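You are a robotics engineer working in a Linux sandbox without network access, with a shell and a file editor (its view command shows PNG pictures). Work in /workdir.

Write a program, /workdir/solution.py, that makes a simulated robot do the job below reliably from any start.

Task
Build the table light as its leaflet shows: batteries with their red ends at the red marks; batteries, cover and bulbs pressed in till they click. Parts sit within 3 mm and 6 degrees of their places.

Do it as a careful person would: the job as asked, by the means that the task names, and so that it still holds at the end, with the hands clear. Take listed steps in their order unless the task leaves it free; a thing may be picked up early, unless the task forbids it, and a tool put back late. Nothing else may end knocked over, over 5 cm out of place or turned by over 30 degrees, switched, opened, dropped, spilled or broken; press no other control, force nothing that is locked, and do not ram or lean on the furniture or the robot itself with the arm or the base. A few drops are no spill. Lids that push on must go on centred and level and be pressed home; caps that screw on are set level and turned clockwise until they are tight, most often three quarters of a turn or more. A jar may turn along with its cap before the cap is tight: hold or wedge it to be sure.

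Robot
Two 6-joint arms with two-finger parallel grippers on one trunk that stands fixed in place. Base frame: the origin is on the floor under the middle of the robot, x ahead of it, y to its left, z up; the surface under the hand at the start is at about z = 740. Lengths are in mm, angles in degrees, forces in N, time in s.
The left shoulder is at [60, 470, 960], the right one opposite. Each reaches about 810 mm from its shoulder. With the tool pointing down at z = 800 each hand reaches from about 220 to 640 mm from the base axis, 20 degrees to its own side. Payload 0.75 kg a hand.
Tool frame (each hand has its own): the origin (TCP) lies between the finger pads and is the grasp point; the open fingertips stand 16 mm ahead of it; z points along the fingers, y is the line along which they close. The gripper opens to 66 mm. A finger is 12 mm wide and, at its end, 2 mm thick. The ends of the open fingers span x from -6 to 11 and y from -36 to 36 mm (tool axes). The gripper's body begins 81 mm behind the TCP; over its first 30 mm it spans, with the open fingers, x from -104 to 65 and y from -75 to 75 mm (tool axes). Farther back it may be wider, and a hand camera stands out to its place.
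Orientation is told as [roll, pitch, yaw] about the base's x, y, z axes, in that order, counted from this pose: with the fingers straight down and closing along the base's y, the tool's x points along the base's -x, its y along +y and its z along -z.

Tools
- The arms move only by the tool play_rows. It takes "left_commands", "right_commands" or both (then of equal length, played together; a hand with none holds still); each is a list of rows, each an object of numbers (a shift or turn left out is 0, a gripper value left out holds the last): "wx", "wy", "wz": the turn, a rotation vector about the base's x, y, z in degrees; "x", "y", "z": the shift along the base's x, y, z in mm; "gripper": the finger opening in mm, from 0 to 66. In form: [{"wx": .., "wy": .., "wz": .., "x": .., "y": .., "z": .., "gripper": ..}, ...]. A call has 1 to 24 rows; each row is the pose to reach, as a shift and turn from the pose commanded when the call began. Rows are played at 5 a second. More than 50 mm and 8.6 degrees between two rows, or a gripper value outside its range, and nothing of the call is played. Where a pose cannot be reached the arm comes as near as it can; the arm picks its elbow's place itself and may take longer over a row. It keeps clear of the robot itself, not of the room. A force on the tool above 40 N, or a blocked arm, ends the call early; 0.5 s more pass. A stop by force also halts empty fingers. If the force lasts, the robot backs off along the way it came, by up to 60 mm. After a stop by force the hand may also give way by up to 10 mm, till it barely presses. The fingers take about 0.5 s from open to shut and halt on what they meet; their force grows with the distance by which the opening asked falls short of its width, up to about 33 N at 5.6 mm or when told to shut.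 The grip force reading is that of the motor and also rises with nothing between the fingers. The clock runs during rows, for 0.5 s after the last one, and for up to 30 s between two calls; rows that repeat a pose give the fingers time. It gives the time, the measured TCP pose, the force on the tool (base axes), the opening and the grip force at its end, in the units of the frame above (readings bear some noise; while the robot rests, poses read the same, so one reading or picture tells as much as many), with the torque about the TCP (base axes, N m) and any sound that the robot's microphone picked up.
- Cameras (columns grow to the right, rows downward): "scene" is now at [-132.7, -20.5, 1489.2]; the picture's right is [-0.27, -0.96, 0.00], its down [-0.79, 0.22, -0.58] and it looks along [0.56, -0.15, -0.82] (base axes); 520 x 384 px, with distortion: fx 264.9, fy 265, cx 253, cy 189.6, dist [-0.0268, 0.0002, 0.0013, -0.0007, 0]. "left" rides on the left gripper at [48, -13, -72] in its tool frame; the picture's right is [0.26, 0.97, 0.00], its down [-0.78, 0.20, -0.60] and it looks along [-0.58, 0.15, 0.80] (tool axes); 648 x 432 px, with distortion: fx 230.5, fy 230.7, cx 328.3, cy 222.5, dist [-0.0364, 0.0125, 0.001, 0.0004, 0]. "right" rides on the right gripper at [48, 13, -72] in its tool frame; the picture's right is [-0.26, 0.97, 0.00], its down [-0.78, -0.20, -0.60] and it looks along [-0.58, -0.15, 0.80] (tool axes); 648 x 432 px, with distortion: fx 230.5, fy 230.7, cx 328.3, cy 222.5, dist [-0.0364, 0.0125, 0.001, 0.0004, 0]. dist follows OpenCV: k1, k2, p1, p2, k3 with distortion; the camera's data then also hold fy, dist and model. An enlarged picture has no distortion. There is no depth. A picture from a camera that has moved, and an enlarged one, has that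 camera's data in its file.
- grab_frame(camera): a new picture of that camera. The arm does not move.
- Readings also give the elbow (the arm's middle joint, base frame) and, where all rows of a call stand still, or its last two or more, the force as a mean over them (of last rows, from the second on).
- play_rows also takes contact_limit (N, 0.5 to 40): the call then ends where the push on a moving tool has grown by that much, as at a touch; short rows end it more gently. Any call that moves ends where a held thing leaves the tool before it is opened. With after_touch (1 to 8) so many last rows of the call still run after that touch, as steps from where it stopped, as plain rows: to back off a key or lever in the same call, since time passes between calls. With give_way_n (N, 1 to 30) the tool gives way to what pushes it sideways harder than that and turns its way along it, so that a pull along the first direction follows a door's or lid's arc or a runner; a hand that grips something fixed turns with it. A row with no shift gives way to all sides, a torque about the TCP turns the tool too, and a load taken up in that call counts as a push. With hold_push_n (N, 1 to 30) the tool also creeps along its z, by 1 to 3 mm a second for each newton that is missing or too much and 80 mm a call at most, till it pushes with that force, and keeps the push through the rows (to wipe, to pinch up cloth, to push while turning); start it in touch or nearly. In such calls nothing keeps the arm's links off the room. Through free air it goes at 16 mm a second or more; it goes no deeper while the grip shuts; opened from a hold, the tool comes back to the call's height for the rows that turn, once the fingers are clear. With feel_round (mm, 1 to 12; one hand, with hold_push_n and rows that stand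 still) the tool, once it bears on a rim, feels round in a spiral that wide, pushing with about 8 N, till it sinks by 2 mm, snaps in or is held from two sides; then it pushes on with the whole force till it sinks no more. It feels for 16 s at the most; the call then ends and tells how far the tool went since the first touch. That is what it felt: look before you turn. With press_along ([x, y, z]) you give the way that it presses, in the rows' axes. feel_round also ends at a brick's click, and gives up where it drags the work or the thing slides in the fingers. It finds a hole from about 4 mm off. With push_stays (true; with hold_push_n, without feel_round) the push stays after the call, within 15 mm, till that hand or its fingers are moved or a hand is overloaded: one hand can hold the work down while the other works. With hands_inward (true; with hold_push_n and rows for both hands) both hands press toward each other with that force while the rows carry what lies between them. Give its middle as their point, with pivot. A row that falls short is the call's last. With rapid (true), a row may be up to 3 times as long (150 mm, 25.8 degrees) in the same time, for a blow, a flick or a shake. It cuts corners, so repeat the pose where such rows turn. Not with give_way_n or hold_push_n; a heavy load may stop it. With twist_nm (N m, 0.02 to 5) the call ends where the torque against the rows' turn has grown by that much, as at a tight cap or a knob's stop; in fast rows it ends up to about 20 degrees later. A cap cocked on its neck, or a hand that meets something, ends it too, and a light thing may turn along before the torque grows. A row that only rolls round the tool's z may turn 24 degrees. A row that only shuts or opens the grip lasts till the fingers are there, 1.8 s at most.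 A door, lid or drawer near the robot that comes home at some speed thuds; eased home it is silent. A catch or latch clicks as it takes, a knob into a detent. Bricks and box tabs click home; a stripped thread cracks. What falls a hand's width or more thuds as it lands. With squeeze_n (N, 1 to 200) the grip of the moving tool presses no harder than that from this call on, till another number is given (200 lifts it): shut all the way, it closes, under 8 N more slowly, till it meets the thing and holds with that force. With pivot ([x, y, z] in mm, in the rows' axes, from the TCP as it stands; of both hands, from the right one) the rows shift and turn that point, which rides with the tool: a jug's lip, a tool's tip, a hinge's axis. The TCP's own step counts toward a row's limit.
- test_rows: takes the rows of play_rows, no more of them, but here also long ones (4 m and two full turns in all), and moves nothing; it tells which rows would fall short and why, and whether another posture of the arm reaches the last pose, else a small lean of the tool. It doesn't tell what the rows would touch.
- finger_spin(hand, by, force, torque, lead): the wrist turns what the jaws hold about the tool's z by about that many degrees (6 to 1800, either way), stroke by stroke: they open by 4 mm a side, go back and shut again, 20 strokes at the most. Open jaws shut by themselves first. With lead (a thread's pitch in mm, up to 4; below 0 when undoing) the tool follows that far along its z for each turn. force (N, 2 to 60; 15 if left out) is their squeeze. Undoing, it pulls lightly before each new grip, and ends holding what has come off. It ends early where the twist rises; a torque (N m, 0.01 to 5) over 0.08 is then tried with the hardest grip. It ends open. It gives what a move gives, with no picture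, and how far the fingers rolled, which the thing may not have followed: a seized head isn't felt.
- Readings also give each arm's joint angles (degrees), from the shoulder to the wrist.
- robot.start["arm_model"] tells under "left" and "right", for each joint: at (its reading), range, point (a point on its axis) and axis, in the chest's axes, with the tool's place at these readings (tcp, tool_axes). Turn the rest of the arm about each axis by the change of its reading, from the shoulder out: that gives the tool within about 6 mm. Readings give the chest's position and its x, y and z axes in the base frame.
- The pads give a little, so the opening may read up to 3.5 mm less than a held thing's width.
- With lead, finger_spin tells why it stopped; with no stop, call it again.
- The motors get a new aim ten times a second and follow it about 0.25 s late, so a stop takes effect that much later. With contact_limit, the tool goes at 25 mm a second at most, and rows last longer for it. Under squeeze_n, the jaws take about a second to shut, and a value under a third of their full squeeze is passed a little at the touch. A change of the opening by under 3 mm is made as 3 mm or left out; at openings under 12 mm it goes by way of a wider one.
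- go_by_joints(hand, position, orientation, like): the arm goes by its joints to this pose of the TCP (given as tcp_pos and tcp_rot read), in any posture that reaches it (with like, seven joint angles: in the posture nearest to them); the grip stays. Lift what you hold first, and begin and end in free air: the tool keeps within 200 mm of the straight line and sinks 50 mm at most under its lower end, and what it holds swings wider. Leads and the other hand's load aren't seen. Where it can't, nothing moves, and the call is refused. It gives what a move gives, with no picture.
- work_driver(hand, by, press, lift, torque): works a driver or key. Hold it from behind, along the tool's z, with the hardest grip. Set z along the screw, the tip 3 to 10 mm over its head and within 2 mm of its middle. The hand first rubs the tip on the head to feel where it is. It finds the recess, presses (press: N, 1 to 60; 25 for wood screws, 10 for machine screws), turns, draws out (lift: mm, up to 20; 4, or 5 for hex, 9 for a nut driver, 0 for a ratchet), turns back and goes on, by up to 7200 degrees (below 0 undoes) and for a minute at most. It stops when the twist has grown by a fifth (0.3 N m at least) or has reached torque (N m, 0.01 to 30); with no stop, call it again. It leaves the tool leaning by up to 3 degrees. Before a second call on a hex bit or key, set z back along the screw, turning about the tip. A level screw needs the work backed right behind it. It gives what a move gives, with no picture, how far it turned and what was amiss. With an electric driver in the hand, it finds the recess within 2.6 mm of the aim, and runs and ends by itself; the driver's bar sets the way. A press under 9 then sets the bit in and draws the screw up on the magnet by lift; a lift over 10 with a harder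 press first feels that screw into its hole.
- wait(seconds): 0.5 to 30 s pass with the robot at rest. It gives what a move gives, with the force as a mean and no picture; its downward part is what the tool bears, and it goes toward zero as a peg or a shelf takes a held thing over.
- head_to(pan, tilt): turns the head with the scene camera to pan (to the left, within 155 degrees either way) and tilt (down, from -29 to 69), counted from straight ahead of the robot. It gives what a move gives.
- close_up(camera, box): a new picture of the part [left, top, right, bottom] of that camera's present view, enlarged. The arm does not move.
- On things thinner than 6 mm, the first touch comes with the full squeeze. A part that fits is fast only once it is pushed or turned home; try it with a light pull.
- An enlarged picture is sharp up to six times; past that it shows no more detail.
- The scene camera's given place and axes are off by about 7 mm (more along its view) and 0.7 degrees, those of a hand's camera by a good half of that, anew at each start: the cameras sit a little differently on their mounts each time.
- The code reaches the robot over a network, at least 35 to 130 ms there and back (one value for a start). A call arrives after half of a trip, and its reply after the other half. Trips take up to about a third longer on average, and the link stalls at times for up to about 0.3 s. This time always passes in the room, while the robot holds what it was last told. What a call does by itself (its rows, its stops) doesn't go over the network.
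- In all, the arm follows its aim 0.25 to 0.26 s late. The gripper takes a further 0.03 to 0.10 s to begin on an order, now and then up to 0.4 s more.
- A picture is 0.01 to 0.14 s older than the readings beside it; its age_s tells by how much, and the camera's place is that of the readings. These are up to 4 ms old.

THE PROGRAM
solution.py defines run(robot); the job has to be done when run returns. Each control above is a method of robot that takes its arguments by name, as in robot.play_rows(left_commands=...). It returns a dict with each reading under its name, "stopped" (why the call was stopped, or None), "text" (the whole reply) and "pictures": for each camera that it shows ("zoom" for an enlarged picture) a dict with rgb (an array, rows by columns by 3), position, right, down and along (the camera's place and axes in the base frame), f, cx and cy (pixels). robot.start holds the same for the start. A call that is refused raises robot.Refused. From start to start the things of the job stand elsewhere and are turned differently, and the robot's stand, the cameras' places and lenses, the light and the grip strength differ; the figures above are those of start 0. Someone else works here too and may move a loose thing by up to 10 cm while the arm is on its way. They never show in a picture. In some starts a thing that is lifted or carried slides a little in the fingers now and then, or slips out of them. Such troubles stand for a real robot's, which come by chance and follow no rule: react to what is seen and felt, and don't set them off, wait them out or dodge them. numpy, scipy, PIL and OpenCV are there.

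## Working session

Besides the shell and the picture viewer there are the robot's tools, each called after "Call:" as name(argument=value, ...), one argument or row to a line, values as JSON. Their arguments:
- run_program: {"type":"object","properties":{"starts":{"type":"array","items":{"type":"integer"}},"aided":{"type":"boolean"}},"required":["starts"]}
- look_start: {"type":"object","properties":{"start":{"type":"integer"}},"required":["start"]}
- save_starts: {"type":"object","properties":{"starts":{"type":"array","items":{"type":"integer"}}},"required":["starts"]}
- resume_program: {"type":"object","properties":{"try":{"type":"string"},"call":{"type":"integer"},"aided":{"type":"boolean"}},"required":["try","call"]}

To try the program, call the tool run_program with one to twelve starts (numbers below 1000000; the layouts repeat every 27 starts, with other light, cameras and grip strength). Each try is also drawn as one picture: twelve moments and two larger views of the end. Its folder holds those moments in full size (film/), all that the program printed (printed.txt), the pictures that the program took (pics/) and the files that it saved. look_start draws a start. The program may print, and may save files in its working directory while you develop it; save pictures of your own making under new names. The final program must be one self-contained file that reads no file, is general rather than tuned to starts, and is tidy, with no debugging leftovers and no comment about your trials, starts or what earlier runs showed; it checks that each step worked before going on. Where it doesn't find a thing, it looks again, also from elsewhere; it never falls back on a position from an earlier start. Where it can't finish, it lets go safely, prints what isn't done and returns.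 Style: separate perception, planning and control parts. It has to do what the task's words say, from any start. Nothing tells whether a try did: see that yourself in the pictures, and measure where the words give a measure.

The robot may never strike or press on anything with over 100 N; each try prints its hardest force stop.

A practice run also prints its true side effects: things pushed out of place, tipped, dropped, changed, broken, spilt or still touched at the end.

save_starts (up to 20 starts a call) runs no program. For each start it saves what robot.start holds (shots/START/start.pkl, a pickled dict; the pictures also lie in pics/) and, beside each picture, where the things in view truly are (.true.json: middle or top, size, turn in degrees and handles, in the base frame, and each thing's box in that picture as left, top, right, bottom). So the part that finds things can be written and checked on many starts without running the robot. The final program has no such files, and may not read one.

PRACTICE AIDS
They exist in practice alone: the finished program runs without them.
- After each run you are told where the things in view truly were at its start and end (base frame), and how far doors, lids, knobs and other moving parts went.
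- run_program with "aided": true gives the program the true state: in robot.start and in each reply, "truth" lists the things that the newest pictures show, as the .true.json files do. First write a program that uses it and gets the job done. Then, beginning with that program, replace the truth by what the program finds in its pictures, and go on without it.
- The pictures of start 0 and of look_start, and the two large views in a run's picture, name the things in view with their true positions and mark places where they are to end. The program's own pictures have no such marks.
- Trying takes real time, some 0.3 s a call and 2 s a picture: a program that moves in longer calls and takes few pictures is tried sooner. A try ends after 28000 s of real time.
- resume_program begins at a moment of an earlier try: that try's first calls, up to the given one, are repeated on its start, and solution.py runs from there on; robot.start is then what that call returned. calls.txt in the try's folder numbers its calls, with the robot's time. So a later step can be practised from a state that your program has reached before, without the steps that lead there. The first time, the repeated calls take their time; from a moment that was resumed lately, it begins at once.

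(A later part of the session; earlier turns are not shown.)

```bash
cd /workdir; wc -l runs/043_start219/log.txt; cut -c1-190 runs/043_start219/log.txt | tail -70
```

```text
165 runs/043_start219/log.txt
210 c208 257s grip miss=[-1.0 -1.0 -5.0 1.2 -0.2 -0.0] width=28.20 f=[2.1 2.7 1.0] ff=27.00
212 c209 257s held share=0.87 n=106 d=[0.8 -0.4 0.9 -0.1 -0.4 -1.0] w=28.20
213 c209 257s guide share=0.88 n=106 d=[0.6 -0.3 0.3 -0.1 0.1 -0.1]
214 c209 257s retaken off=[2.7 -0.3 1.7 0.2 0.0 -0.0] pressed=True
216 c211 259s held share=0.89 n=107 d=[0.8 0.0 -0.6 0.4 0.0 -0.3] w=28.20
217 c211 259s guide share=0.77 n=83 d=[-0.7 0.2 0.7 -0.2 0.5 -0.3]
219 c213 260s held share=0.88 n=108 d=[0.0 -0.0 -0.0 0.1 0.0 0.0] w=28.20
220 c213 260s guide share=0.80 n=97 d=[0.8 -0.5 -0.2 -0.1 0.3 0.0]
227 c219 266s close k=6 off=[0.0 -0.1 4.4]
228 c219 266s lined miss=[0.0 -0.0 18.4 0.6 -0.2 0.2] f=[6.4 10.1 -2.4] q=[56.1 65.5 36.2 -29.2 58.4 62.9]
230 c221 269s enter N=3.00 miss=[-2.2 -2.3 5.5 0.5 0.0 0.4] f=[-3.2 -4.3 0.7] click=0
231 c222 270s press N=5.38 miss=[-1.8 -1.2 2.4 1.0 -0.2 0.2] f=[-0.2 0.9 4.4] click=0 w=28.20
232 c223 272s press N=12.11 miss=[-1.7 -1.1 2.0 0.8 -0.3 0.3] f=[-4.3 -4.5 12.6] click=0 w=28.20
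233 c224 273s press N=17.75 miss=[-1.6 -1.2 1.9 0.6 -0.4 0.3] f=[1.0 1.3 19.6] click=0 w=28.20
235 c226 274s held share=0.84 n=99 d=[-0.1 -0.2 0.4 -0.2 -1.7 0.4] w=28.20
236 c226 274s guide share=0.93 n=92 d=[-0.3 -0.2 0.1 -0.1 0.0 0.2]
237 c226 274s seated off=[-1.0 -0.9 1.6 1.2 -1.8 -0.0] home=True f=[1.1 1.1 -2.4] slid=0.00 lowest=1.97
239 c229 277s loose share=0.93 n=134 like=1.00
240 c229 277s topfrom d=[-1.3 0.2 -0.7] point=[10.6 0.0 10.0] turn=[1.4 -15.9 -0.6] z=[0.8 0.1 -0.6]
247 c236 285s close k=6 off=[0.2 0.4 1.0]
248 c237 286s top N=8.00 off=[1.3 -0.2 0.3] f=[1.9 4.8 9.9] click=0 w=12.00
249 c238 288s top N=20.00 off=[1.2 -0.6 0.1] f=[-3.4 -4.4 24] click=0 w=12.00
250 c239 289s top N=29.00 off=[1.1 -1.1 -0.1] f=[-4.2 -6.2 35.2] click=0 w=11.70
252 c244 294s loose share=0.94 n=130 like=1.00
255 c247 298s close k=2 off=[1.1 1.0 -1.0]
265 c256 306s close k=8 off=[-0.3 0.0 3.5]
266 c260 311s grip miss=[1.8 1.8 1.6 -0.3 -0.7 0.1] width=28.20 f=[-7.4 -12.2 3.0] ff=26.80
268 c261 311s held share=0.86 n=103 d=[-1.4 -0.4 -0.4 1.1 0.6 -1.6] w=28.20
269 c261 311s guide share=0.94 n=94 d=[0.2 0.8 0.1 -0.2 0.1 -0.2]
270 c261 311s retaken off=[-1.8 0.0 1.8 0.1 -1.7 0.7] pressed=True
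272 c263 313s held share=0.88 n=107 d=[0.2 0.5 -0.8 -0.1 0.6 0.7] w=28.20
273 c263 313s guide share=0.86 n=84 d=[-0.6 0.4 0.5 -0.2 0.4 -0.1]
275 c265 314s held share=0.86 n=108 d=[-0.1 0.1 -0.1 -0.2 -0.0 0.1] w=28.20
276 c265 314s guide share=0.65 n=86 d=[-0.7 1.4 1.7 -0.1 0.2 0.6]
283 c271 320s close k=6 off=[0.0 -0.1 -0.6]
284 c271 320s lined miss=[0.0 -0.0 13.4 0.5 -0.0 -0.4] f=[-7.0 -10.9 1.3] q=[56 67.1 33.6 -28.6 59.4 61.7]
286 c273 323s enter N=3.00 miss=[1.8 1.5 10.9 0.7 -0.6 -0.4] f=[2.0 4.2 4.5] click=0
287 c274 324s enter N=7.00 miss=[1.9 1.7 10.9 0.5 -0.6 -0.4] f=[-0.5 -2.3 9.8] click=0
288 c275 328s enter N=5.00 miss=[1.0 2.1 10.7 0.2 -0.3 -0.4] f=[2.9 5.0 10.0] click=0
290 c277 329s held share=0.90 n=107 d=[-0.1 -0.0 -0.0 0.3 0.2 0.7] w=28.20
291 c277 329s guide share=0.92 n=118 d=[1.2 -1.6 0.1 -0.1 0.1 -0.3]
292 c277 329s seated off=[2.0 3.5 12.9 0.2 -0.3 -1.0] home=False f=[0.0 -0.1 -0.3] slid=0.00 lowest=10.67
294 c279 331s held share=0.90 n=107 d=[0.0 0.1 -0.1 0.0 -0.0 -0.1] w=28.20
295 c279 331s guide share=0.81 n=79 d=[-0.1 0.4 0.7 -0.2 0.5 -0.3]
297 c281 332s held share=0.88 n=107 d=[0.0 -0.0 0.0 -0.1 0.1 0.2] w=28.20
298 c281 332s guide share=0.84 n=97 d=[0.3 0.2 0.5 -0.2 0.3 0.2]
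303 c285 337s close k=4 off=[0.2 -0.1 0.1]
304 c285 337s lined miss=[0.2 0.1 14.1 1.5 -0.1 -0.4] f=[3.9 4.5 -0.5] q=[56 65.5 37.2 -29.2 57.1 63]
306 c287 339s enter N=3.00 miss=[-1.0 -0.9 4.9 0.9 0.2 -0.5] f=[-5.5 -7.9 2.9] click=0
307 c288 340s press N=5.34 miss=[0.4 -0.9 2.8 1.1 -0.3 -0.2] f=[-2.8 -3.4 9.9] click=0 w=28.20
308 c289 342s press N=12.02 miss=[0.7 -0.8 2.7 1.1 -0.4 -0.3] f=[-5.9 -7.3 17.9] click=0 w=28.20
309 c290 343s press N=17.62 miss=[0.9 -0.8 2.7 1.2 -0.5 -0.4] f=[0.0 2.6 23.3] click=0 w=28.20
311 c292 344s held share=0.92 n=106 d=[-0.1 -0.0 -0.2 -0.4 0.4 0.5] w=28.20
312 c292 344s guide share=0.91 n=105 d=[-1.5 -0.8 0.0 -0.2 0.1 0.4]
313 c292 344s seated off=[0.2 0.2 3.5 1.2 0.2 -0.7] home=False f=[-2.6 -3.5 -1.5] slid=0.00 lowest=2.67
315 c295 348s loose share=0.95 n=133 like=1.00
316 c295 348s topfrom d=[1.4 0.2 -0.9] point=[10.6 0.0 10.0] turn=[1.7 -15.9 -0.3] z=[0.8 0.1 -0.6]
326 c305 358s close k=8 off=[-0.6 0.4 1.7]
327 c306 360s top N=8.00 off=[0.3 1.6 1.3] f=[-2.4 -5.5 12.2] click=0 w=12.00
328 c307 361s top N=20.00 off=[0.7 1.2 1.1] f=[-3.7 -8.4 23.7] click=0 w=12.00
329 c308 362s top N=29.00 off=[0.9 0.7 0.9] f=[-2.6 -6.0 34.2] click=0 w=12.00
331 c313 368s loose share=0.95 n=126 like=1.00
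336 c318 373s close k=4 off=[0.5 -0.2 -0.0]
346 c327 382s close k=8 off=[-0.3 0.1 3.3]
347 c330 385s grip miss=[0.3 2.1 3.9 -0.1 -0.1 0.0] width=43.20 f=[-6.9 -9.6 2.1] ff=0.00
348 c332 388s TROUBLE why=the fingers met something on the way down
349 c363 400s TROUBLE why=UPSET the base cannot be found
350 c393 413s TROUBLE why=UPSET the base cannot be found
351 c423 425s TROUBLE why=UPSET the base cannot be found
352 c453 437s TROUBLE why=UPSET the base cannot be found
```

```bash
cd /workdir; cut -c1-170 runs/043_start219/log.txt | head -100; cat runs/043_start219/printed.txt | tail -20
```

```text
1 c13 7s wide 
2 c14 7s leaflet reading=(('red', 'yellow', 'green', 'purple', 'blue'), [60.0, 80.0, 100.0, 80.0, 60.0])
5 c16 13s tour hand=left q=[39 18.0 65 -20.0 95 -107] ok=[True, True, False]
8 c18 16s fingers share=1.00 n=182 off=[-3.3 0.9 5.2 0.1 0.1 -0.0]
11 c20 21s fingers share=0.96 n=364 off=[-3.3 0.9 5.2 0.2 0.1 -0.0]
14 c22 24s tour hand=left q=[16.0 38 68 49 66 70] ok=[True, False, False]
17 c24 26s tour hand=left q=[2.0 11.0 92 26 56 86] ok=[True, False, False]
20 c26 28s tour hand=left q=[7.0 -35 136 24 54 116] ok=[True, False, False]
23 c28 30s tour hand=left q=[56 46 46 -21 73 153] ok=[True, False, False]
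26 c30 33s tour hand=left q=[21 36 40 2.0 104 139] ok=[True, False, False]
29 c33 37s tour hand=right q=[13.0 16.0 68 19.0 91 63] ok=[True, True, False]
32 c35 40s fingers share=0.90 n=182 off=[-0.4 -3.0 6.0 -0.1 0.2 0.1]
35 c37 42s fingers share=0.95 n=364 off=[-0.4 -3.0 6.0 -0.1 0.3 0.2]
38 c39 46s tour hand=right q=[70 41 65 -46 65 157] ok=[True, False, False]
41 c41 48s tour hand=right q=[19.0 34 49 8.0 86 139] ok=[True, True, False]
44 c43 51s tour hand=right q=[30 -33 136 11.0 49 145] ok=[True, False, False]
47 c45 53s tour hand=right q=[44 35 66 1.0 53 139] ok=[True, False, False]
50 c47 55s tour hand=right q=[40 10.0 84 -11.0 74 162] ok=[True, False, False]
51 c47 55s search missing={} doubtful=stem[419. 156.]0.50 red sh[ 400. -275.]0.40
54 c49 79s tour hand=right q=[30 9.0 96 1.0 76 149] ok=[]
55 c49 79s search missing={} doubtful=stem[419. 156.]0.50 red sh[ 401. -275.]0.41
58 c52 89s dragfrom share=0.10 d=[-2.1 1.2 0.0 -0.0 0.0 -0.8] at=[558.2 14.3 -178.1] to=[474 -4.1 -178.1]
59 c52 89s TROUBLE why=base: not found where it was
60 c64 96s base share=0.97 place=[597.8 70.5 -177.9]
63 c66 101s dragfrom share=0.88 d=[-0.9 -0.3 1.0 -0.5 0.3 -0.2] at=[597.3 70.5 -177.9] to=[474 -4.3 -177.9]
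67 c70 105s close k=3 off=[-0.9 0.6 -1.2]
71 c73 108s close k=3 off=[0.3 -0.4 -0.8]
72 c74 110s grip miss=[0.6 -0.5 -0.7 0.3 -0.3 1.1] width=21.60 f=[-8.6 8.9 1.1] ff=27.10
73 c75 114s dragged off=[26.6 25.9 0.1 0.6 -0.8 3.2] f=[11.9 -3.2 -1.9] w=21.90
74 c89 122s base share=0.93 place=[501.3 19.0 -173.5]
75 c89 122s MOVE part=battery at=[600 293 755] arm=left cost=1.02 to=[494 45 779] seat=True
78 c91 126s loose share=0.94 n=142 like=0.94
79 c91 126s inspect d=[0.2 0.3 1.1 -1.1 -2.2 -0.6] over=-2.31 grip=[-0.0 -90 -0.0] w=14.00 open=26.00 cost=1.01
85 c96 132s close k=3 off=[-0.7 -0.4 -0.7]
90 c100 136s close k=4 off=[0.5 -0.9 1.1]
91 c101 138s grip miss=[1.2 -1.1 1.1 0.3 -0.3 0.4] width=12.90 f=[5.7 -1.2 5.8] ff=27.30
93 c103 140s held share=0.97 n=78 d=[-1.0 0.3 0.4 -0.5 2.2 -0.0] w=12.90
96 c105 145s held share=0.95 n=79 d=[0.0 -0.1 0.2 0.2 -0.3 0.2] w=12.90
97 c105 145s guide share=0.80 n=164 d=[-0.4 -0.6 1.9 -0.4 -0.3 -0.1]
99 c107 146s held share=0.84 n=79 d=[0.0 0.0 0.0 0.0 -0.2 0.2] w=12.90
100 c107 146s guide share=0.82 n=146 d=[-0.1 0.1 1.7 -0.4 -0.1 -0.1]
105 c111 150s close k=4 off=[0.4 -0.4 0.4]
106 c111 150s lined miss=[0.4 -0.5 11.7 -0.2 -0.8 -0.2] f=[1.5 -1.3 1.4] q=[43.3 52.1 56.7 12.1 61.6 -136.8]
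108 c113 153s enter N=3.00 miss=[-0.7 0.4 5.8 -0.0 -0.2 -0.3] f=[-1.7 0.9 3.4] click=0
109 c114 154s press N=5.42 miss=[-0.8 -0.1 2.7 -0.1 -0.2 -0.2] f=[-3.5 3.5 6.7] click=0 w=12.90
110 c115 155s heard what=snap
111 c115 155s press N=12.20 miss=[-0.6 -0.2 -0.5 0.1 -0.0 -0.3] f=[-4.6 1.6 12.7] click=1 w=12.90
112 c118 160s MOVE part=battery at=[666 237 756] arm=left cost=1.49 to=[551 51 779] seat=True
115 c120 163s loose share=0.74 n=156 like=0.88
116 c120 163s inspect d=[-0.7 0.3 -0.1 -0.2 -0.1 -1.5] over=-0.16 grip=[0.0 60 0.0] w=14.00 open=26.00 cost=1.54
121 c124 168s close k=2 off=[-0.6 0.1 -0.7]
125 c127 171s close k=3 off=[-0.4 0.1 -0.7]
126 c128 172s grip miss=[-0.7 -0.8 -0.6 -0.3 -0.1 -0.2] width=12.90 f=[0.2 0.6 4.9] ff=26.50
128 c130 174s held share=0.93 n=80 d=[-0.4 0.1 -0.1 -0.0 -0.3 0.0] w=12.90
131 c132 178s held share=0.80 n=80 d=[0.3 -0.1 -0.3 -0.3 0.4 -0.3] w=12.90
132 c132 178s guide share=0.94 n=135 d=[-0.3 0.9 1.7 -0.4 0.0 -0.1]
134 c134 179s held share=0.84 n=79 d=[0.0 0.0 -0.1 -0.2 0.1 -0.1] w=12.90
135 c134 179s guide share=0.96 n=135 d=[-0.1 0.4 1.7 -0.5 0.1 0.0]
140 c138 183s close k=4 off=[-0.2 -0.4 0.8]
141 c138 183s lined miss=[-0.2 -0.4 12.1 -0.9 -0.7 0.0] f=[1.2 -1.7 0.8] q=[49.3 53.7 58.6 -28.7 49.3 69.8]
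143 c140 186s enter N=3.00 miss=[-0.5 -0.6 8.9 -0.9 -1.0 0.2] f=[-0.4 -0.6 5.5] click=0
144 c141 187s enter N=7.00 miss=[-1.1 0.1 4.4 -0.9 -1.1 0.3] f=[-2.0 2.3 8.6] click=0
145 c142 188s heard what=snap
146 c142 188s press N=5.32 miss=[-1.3 0.1 2.7 -0.8 -1.0 0.3] f=[-3.2 3.3 8.0] click=1 w=12.90
147 c156 196s base share=0.88 place=[500.3 19.2 -173.5]
148 c156 196s mat name=tray share=0.92 d=[2.0 -1.1 0.1]
149 c156 196s MOVE part=cover at=[644 -225 759] arm=right cost=2.69 to=[497 46 770] seat=True
152 c158 200s loose share=0.75 n=174 like=1.00
153 c158 200s inspect d=[1.1 -0.2 -0.1 1.0 0.5 -0.1] over=0.54 grip=[0.0 -36 0.0] w=29.00 open=41.00 cost=2.70
158 c162 205s close k=2 off=[-1.0 -0.4 -0.0]
163 c166 209s close k=4 off=[-0.8 -0.6 -1.0]
164 c167 210s grip miss=[1.1 0.2 0.0 -0.1 0.2 0.0] width=28.20 f=[-2.6 -1.6 1.3] ff=27.20
166 c169 212s held share=0.88 n=103 d=[-0.7 -0.3 -0.5 0.2 -0.1 0.2] w=28.20
169 c171 216s held share=0.95 n=105 d=[-0.2 0.1 -0.1 0.1 -0.4 -0.4] w=28.20
170 c171 216s guide share=0.72 n=96 d=[-1.0 -1.0 0.7 -0.2 0.3 -0.5]
172 c173 217s held share=0.95 n=105 d=[0.0 -0.0 0.0 0.1 0.1 0.0] w=28.20
173 c173 217s guide share=0.76 n=131 d=[1.2 -0.4 1.0 -0.1 0.7 -0.9]
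178 c177 222s close k=4 off=[0.6 -0.0 -0.5]
179 c177 222s lined miss=[0.6 -0.0 13.5 0.2 -0.2 -0.1] f=[4.5 7.9 -1.3] q=[56.4 68.3 30.7 -29.3 62.3 60.9]
181 c179 224s enter N=3.00 miss=[-1.2 -0.8 5.5 0.1 0.2 0.3] f=[5.2 8.0 -0.5] click=0
182 c180 226s press N=5.38 miss=[-0.7 -0.3 3.3 0.1 0.2 0.1] f=[-4.0 -4.9 4.2] click=0 w=28.20
183 c181 227s press N=12.11 miss=[-0.2 -0.4 2.3 0.1 0.2 0.1] f=[-1.1 -1.0 10.6] click=0 w=28.20
184 c182 228s press N=17.75 miss=[-0.0 -0.4 2.3 0.3 0.1 0.1] f=[0.6 2.9 16.0] click=0 w=28.20
186 c184 229s held share=0.96 n=104 d=[-0.1 -0.0 -0.0 0.2 -1.0 -0.3] w=28.20
187 c184 229s guide share=0.90 n=120 d=[-0.3 -0.2 0.2 -0.3 0.2 0.8]
188 c184 229s seated off=[1.1 -0.0 5.6 -0.1 -0.2 -0.9] home=False f=[-8.6 -11.8 2.1] slid=0.00 lowest=2.33
190 c187 233s loose share=0.98 n=143 like=1.00
191 c187 233s topfrom d=[0.2 -0.4 -3.6] point=[10.6 0.0 10.0] turn=[1.5 -15.9 0.2] z=[0.8 0.1 -0.6]
195 c191 237s close k=3 off=[0.8 0.6 4.8]
196 c192 239s top N=8.00 off=[0.9 0.6 1.5] f=[-0.3 -1.9 8.6] click=0 w=12.00
197 c193 240s top N=20.00 off=[2.2 1.3 0.9] f=[-2.9 -4.9 22.2] click=0 w=12.00
198 c194 241s top N=29.00 off=[2.5 1.7 0.8] f=[-4.1 -8.2 32.1] click=0 w=12.00
200 c199 247s loose share=0.96 n=141 like=1.00
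202 c201 249s close k=1 off=[-0.6 -1.3 -0.2]
209 c207 255s close k=6 off=[-0.7 -0.8 -3.9]
210 c208 257s grip miss=[-1.0 -1.0 -5.0 1.2 -0.2 -0.0] width=28.20 f=[2.1 2.7 1.0] ff=27.00
212 c209 257s held share=0.87 n=106 d=[0.8 -0.4 0.9 -0.1 -0.4 -1.0] w=28.20
213 c209 257s guide share=0.88 n=106 d=[0.6 -0.3 0.3 -0.1 0.1 -0.1]
214 c209 257s retaken off=[2.7 -0.3 1.7 0.2 0.0 -0.0] pressed=True
216 c211 259s held share=0.89 n=107 d=[0.8 0.0 -0.6 0.4 0.0 -0.3] w=28.20
base: not found where it was
the fingers met something on the way down
the base cannot be found
the base cannot be found
the base cannot be found
the base cannot be found
Stopped: too many attempts
Not done: cover, stem, stem, stem, stem, stem, bulb, bulb, bulb, bulb, bulb, red shade, yellow shade, green shade, purple shade, blue shade
```

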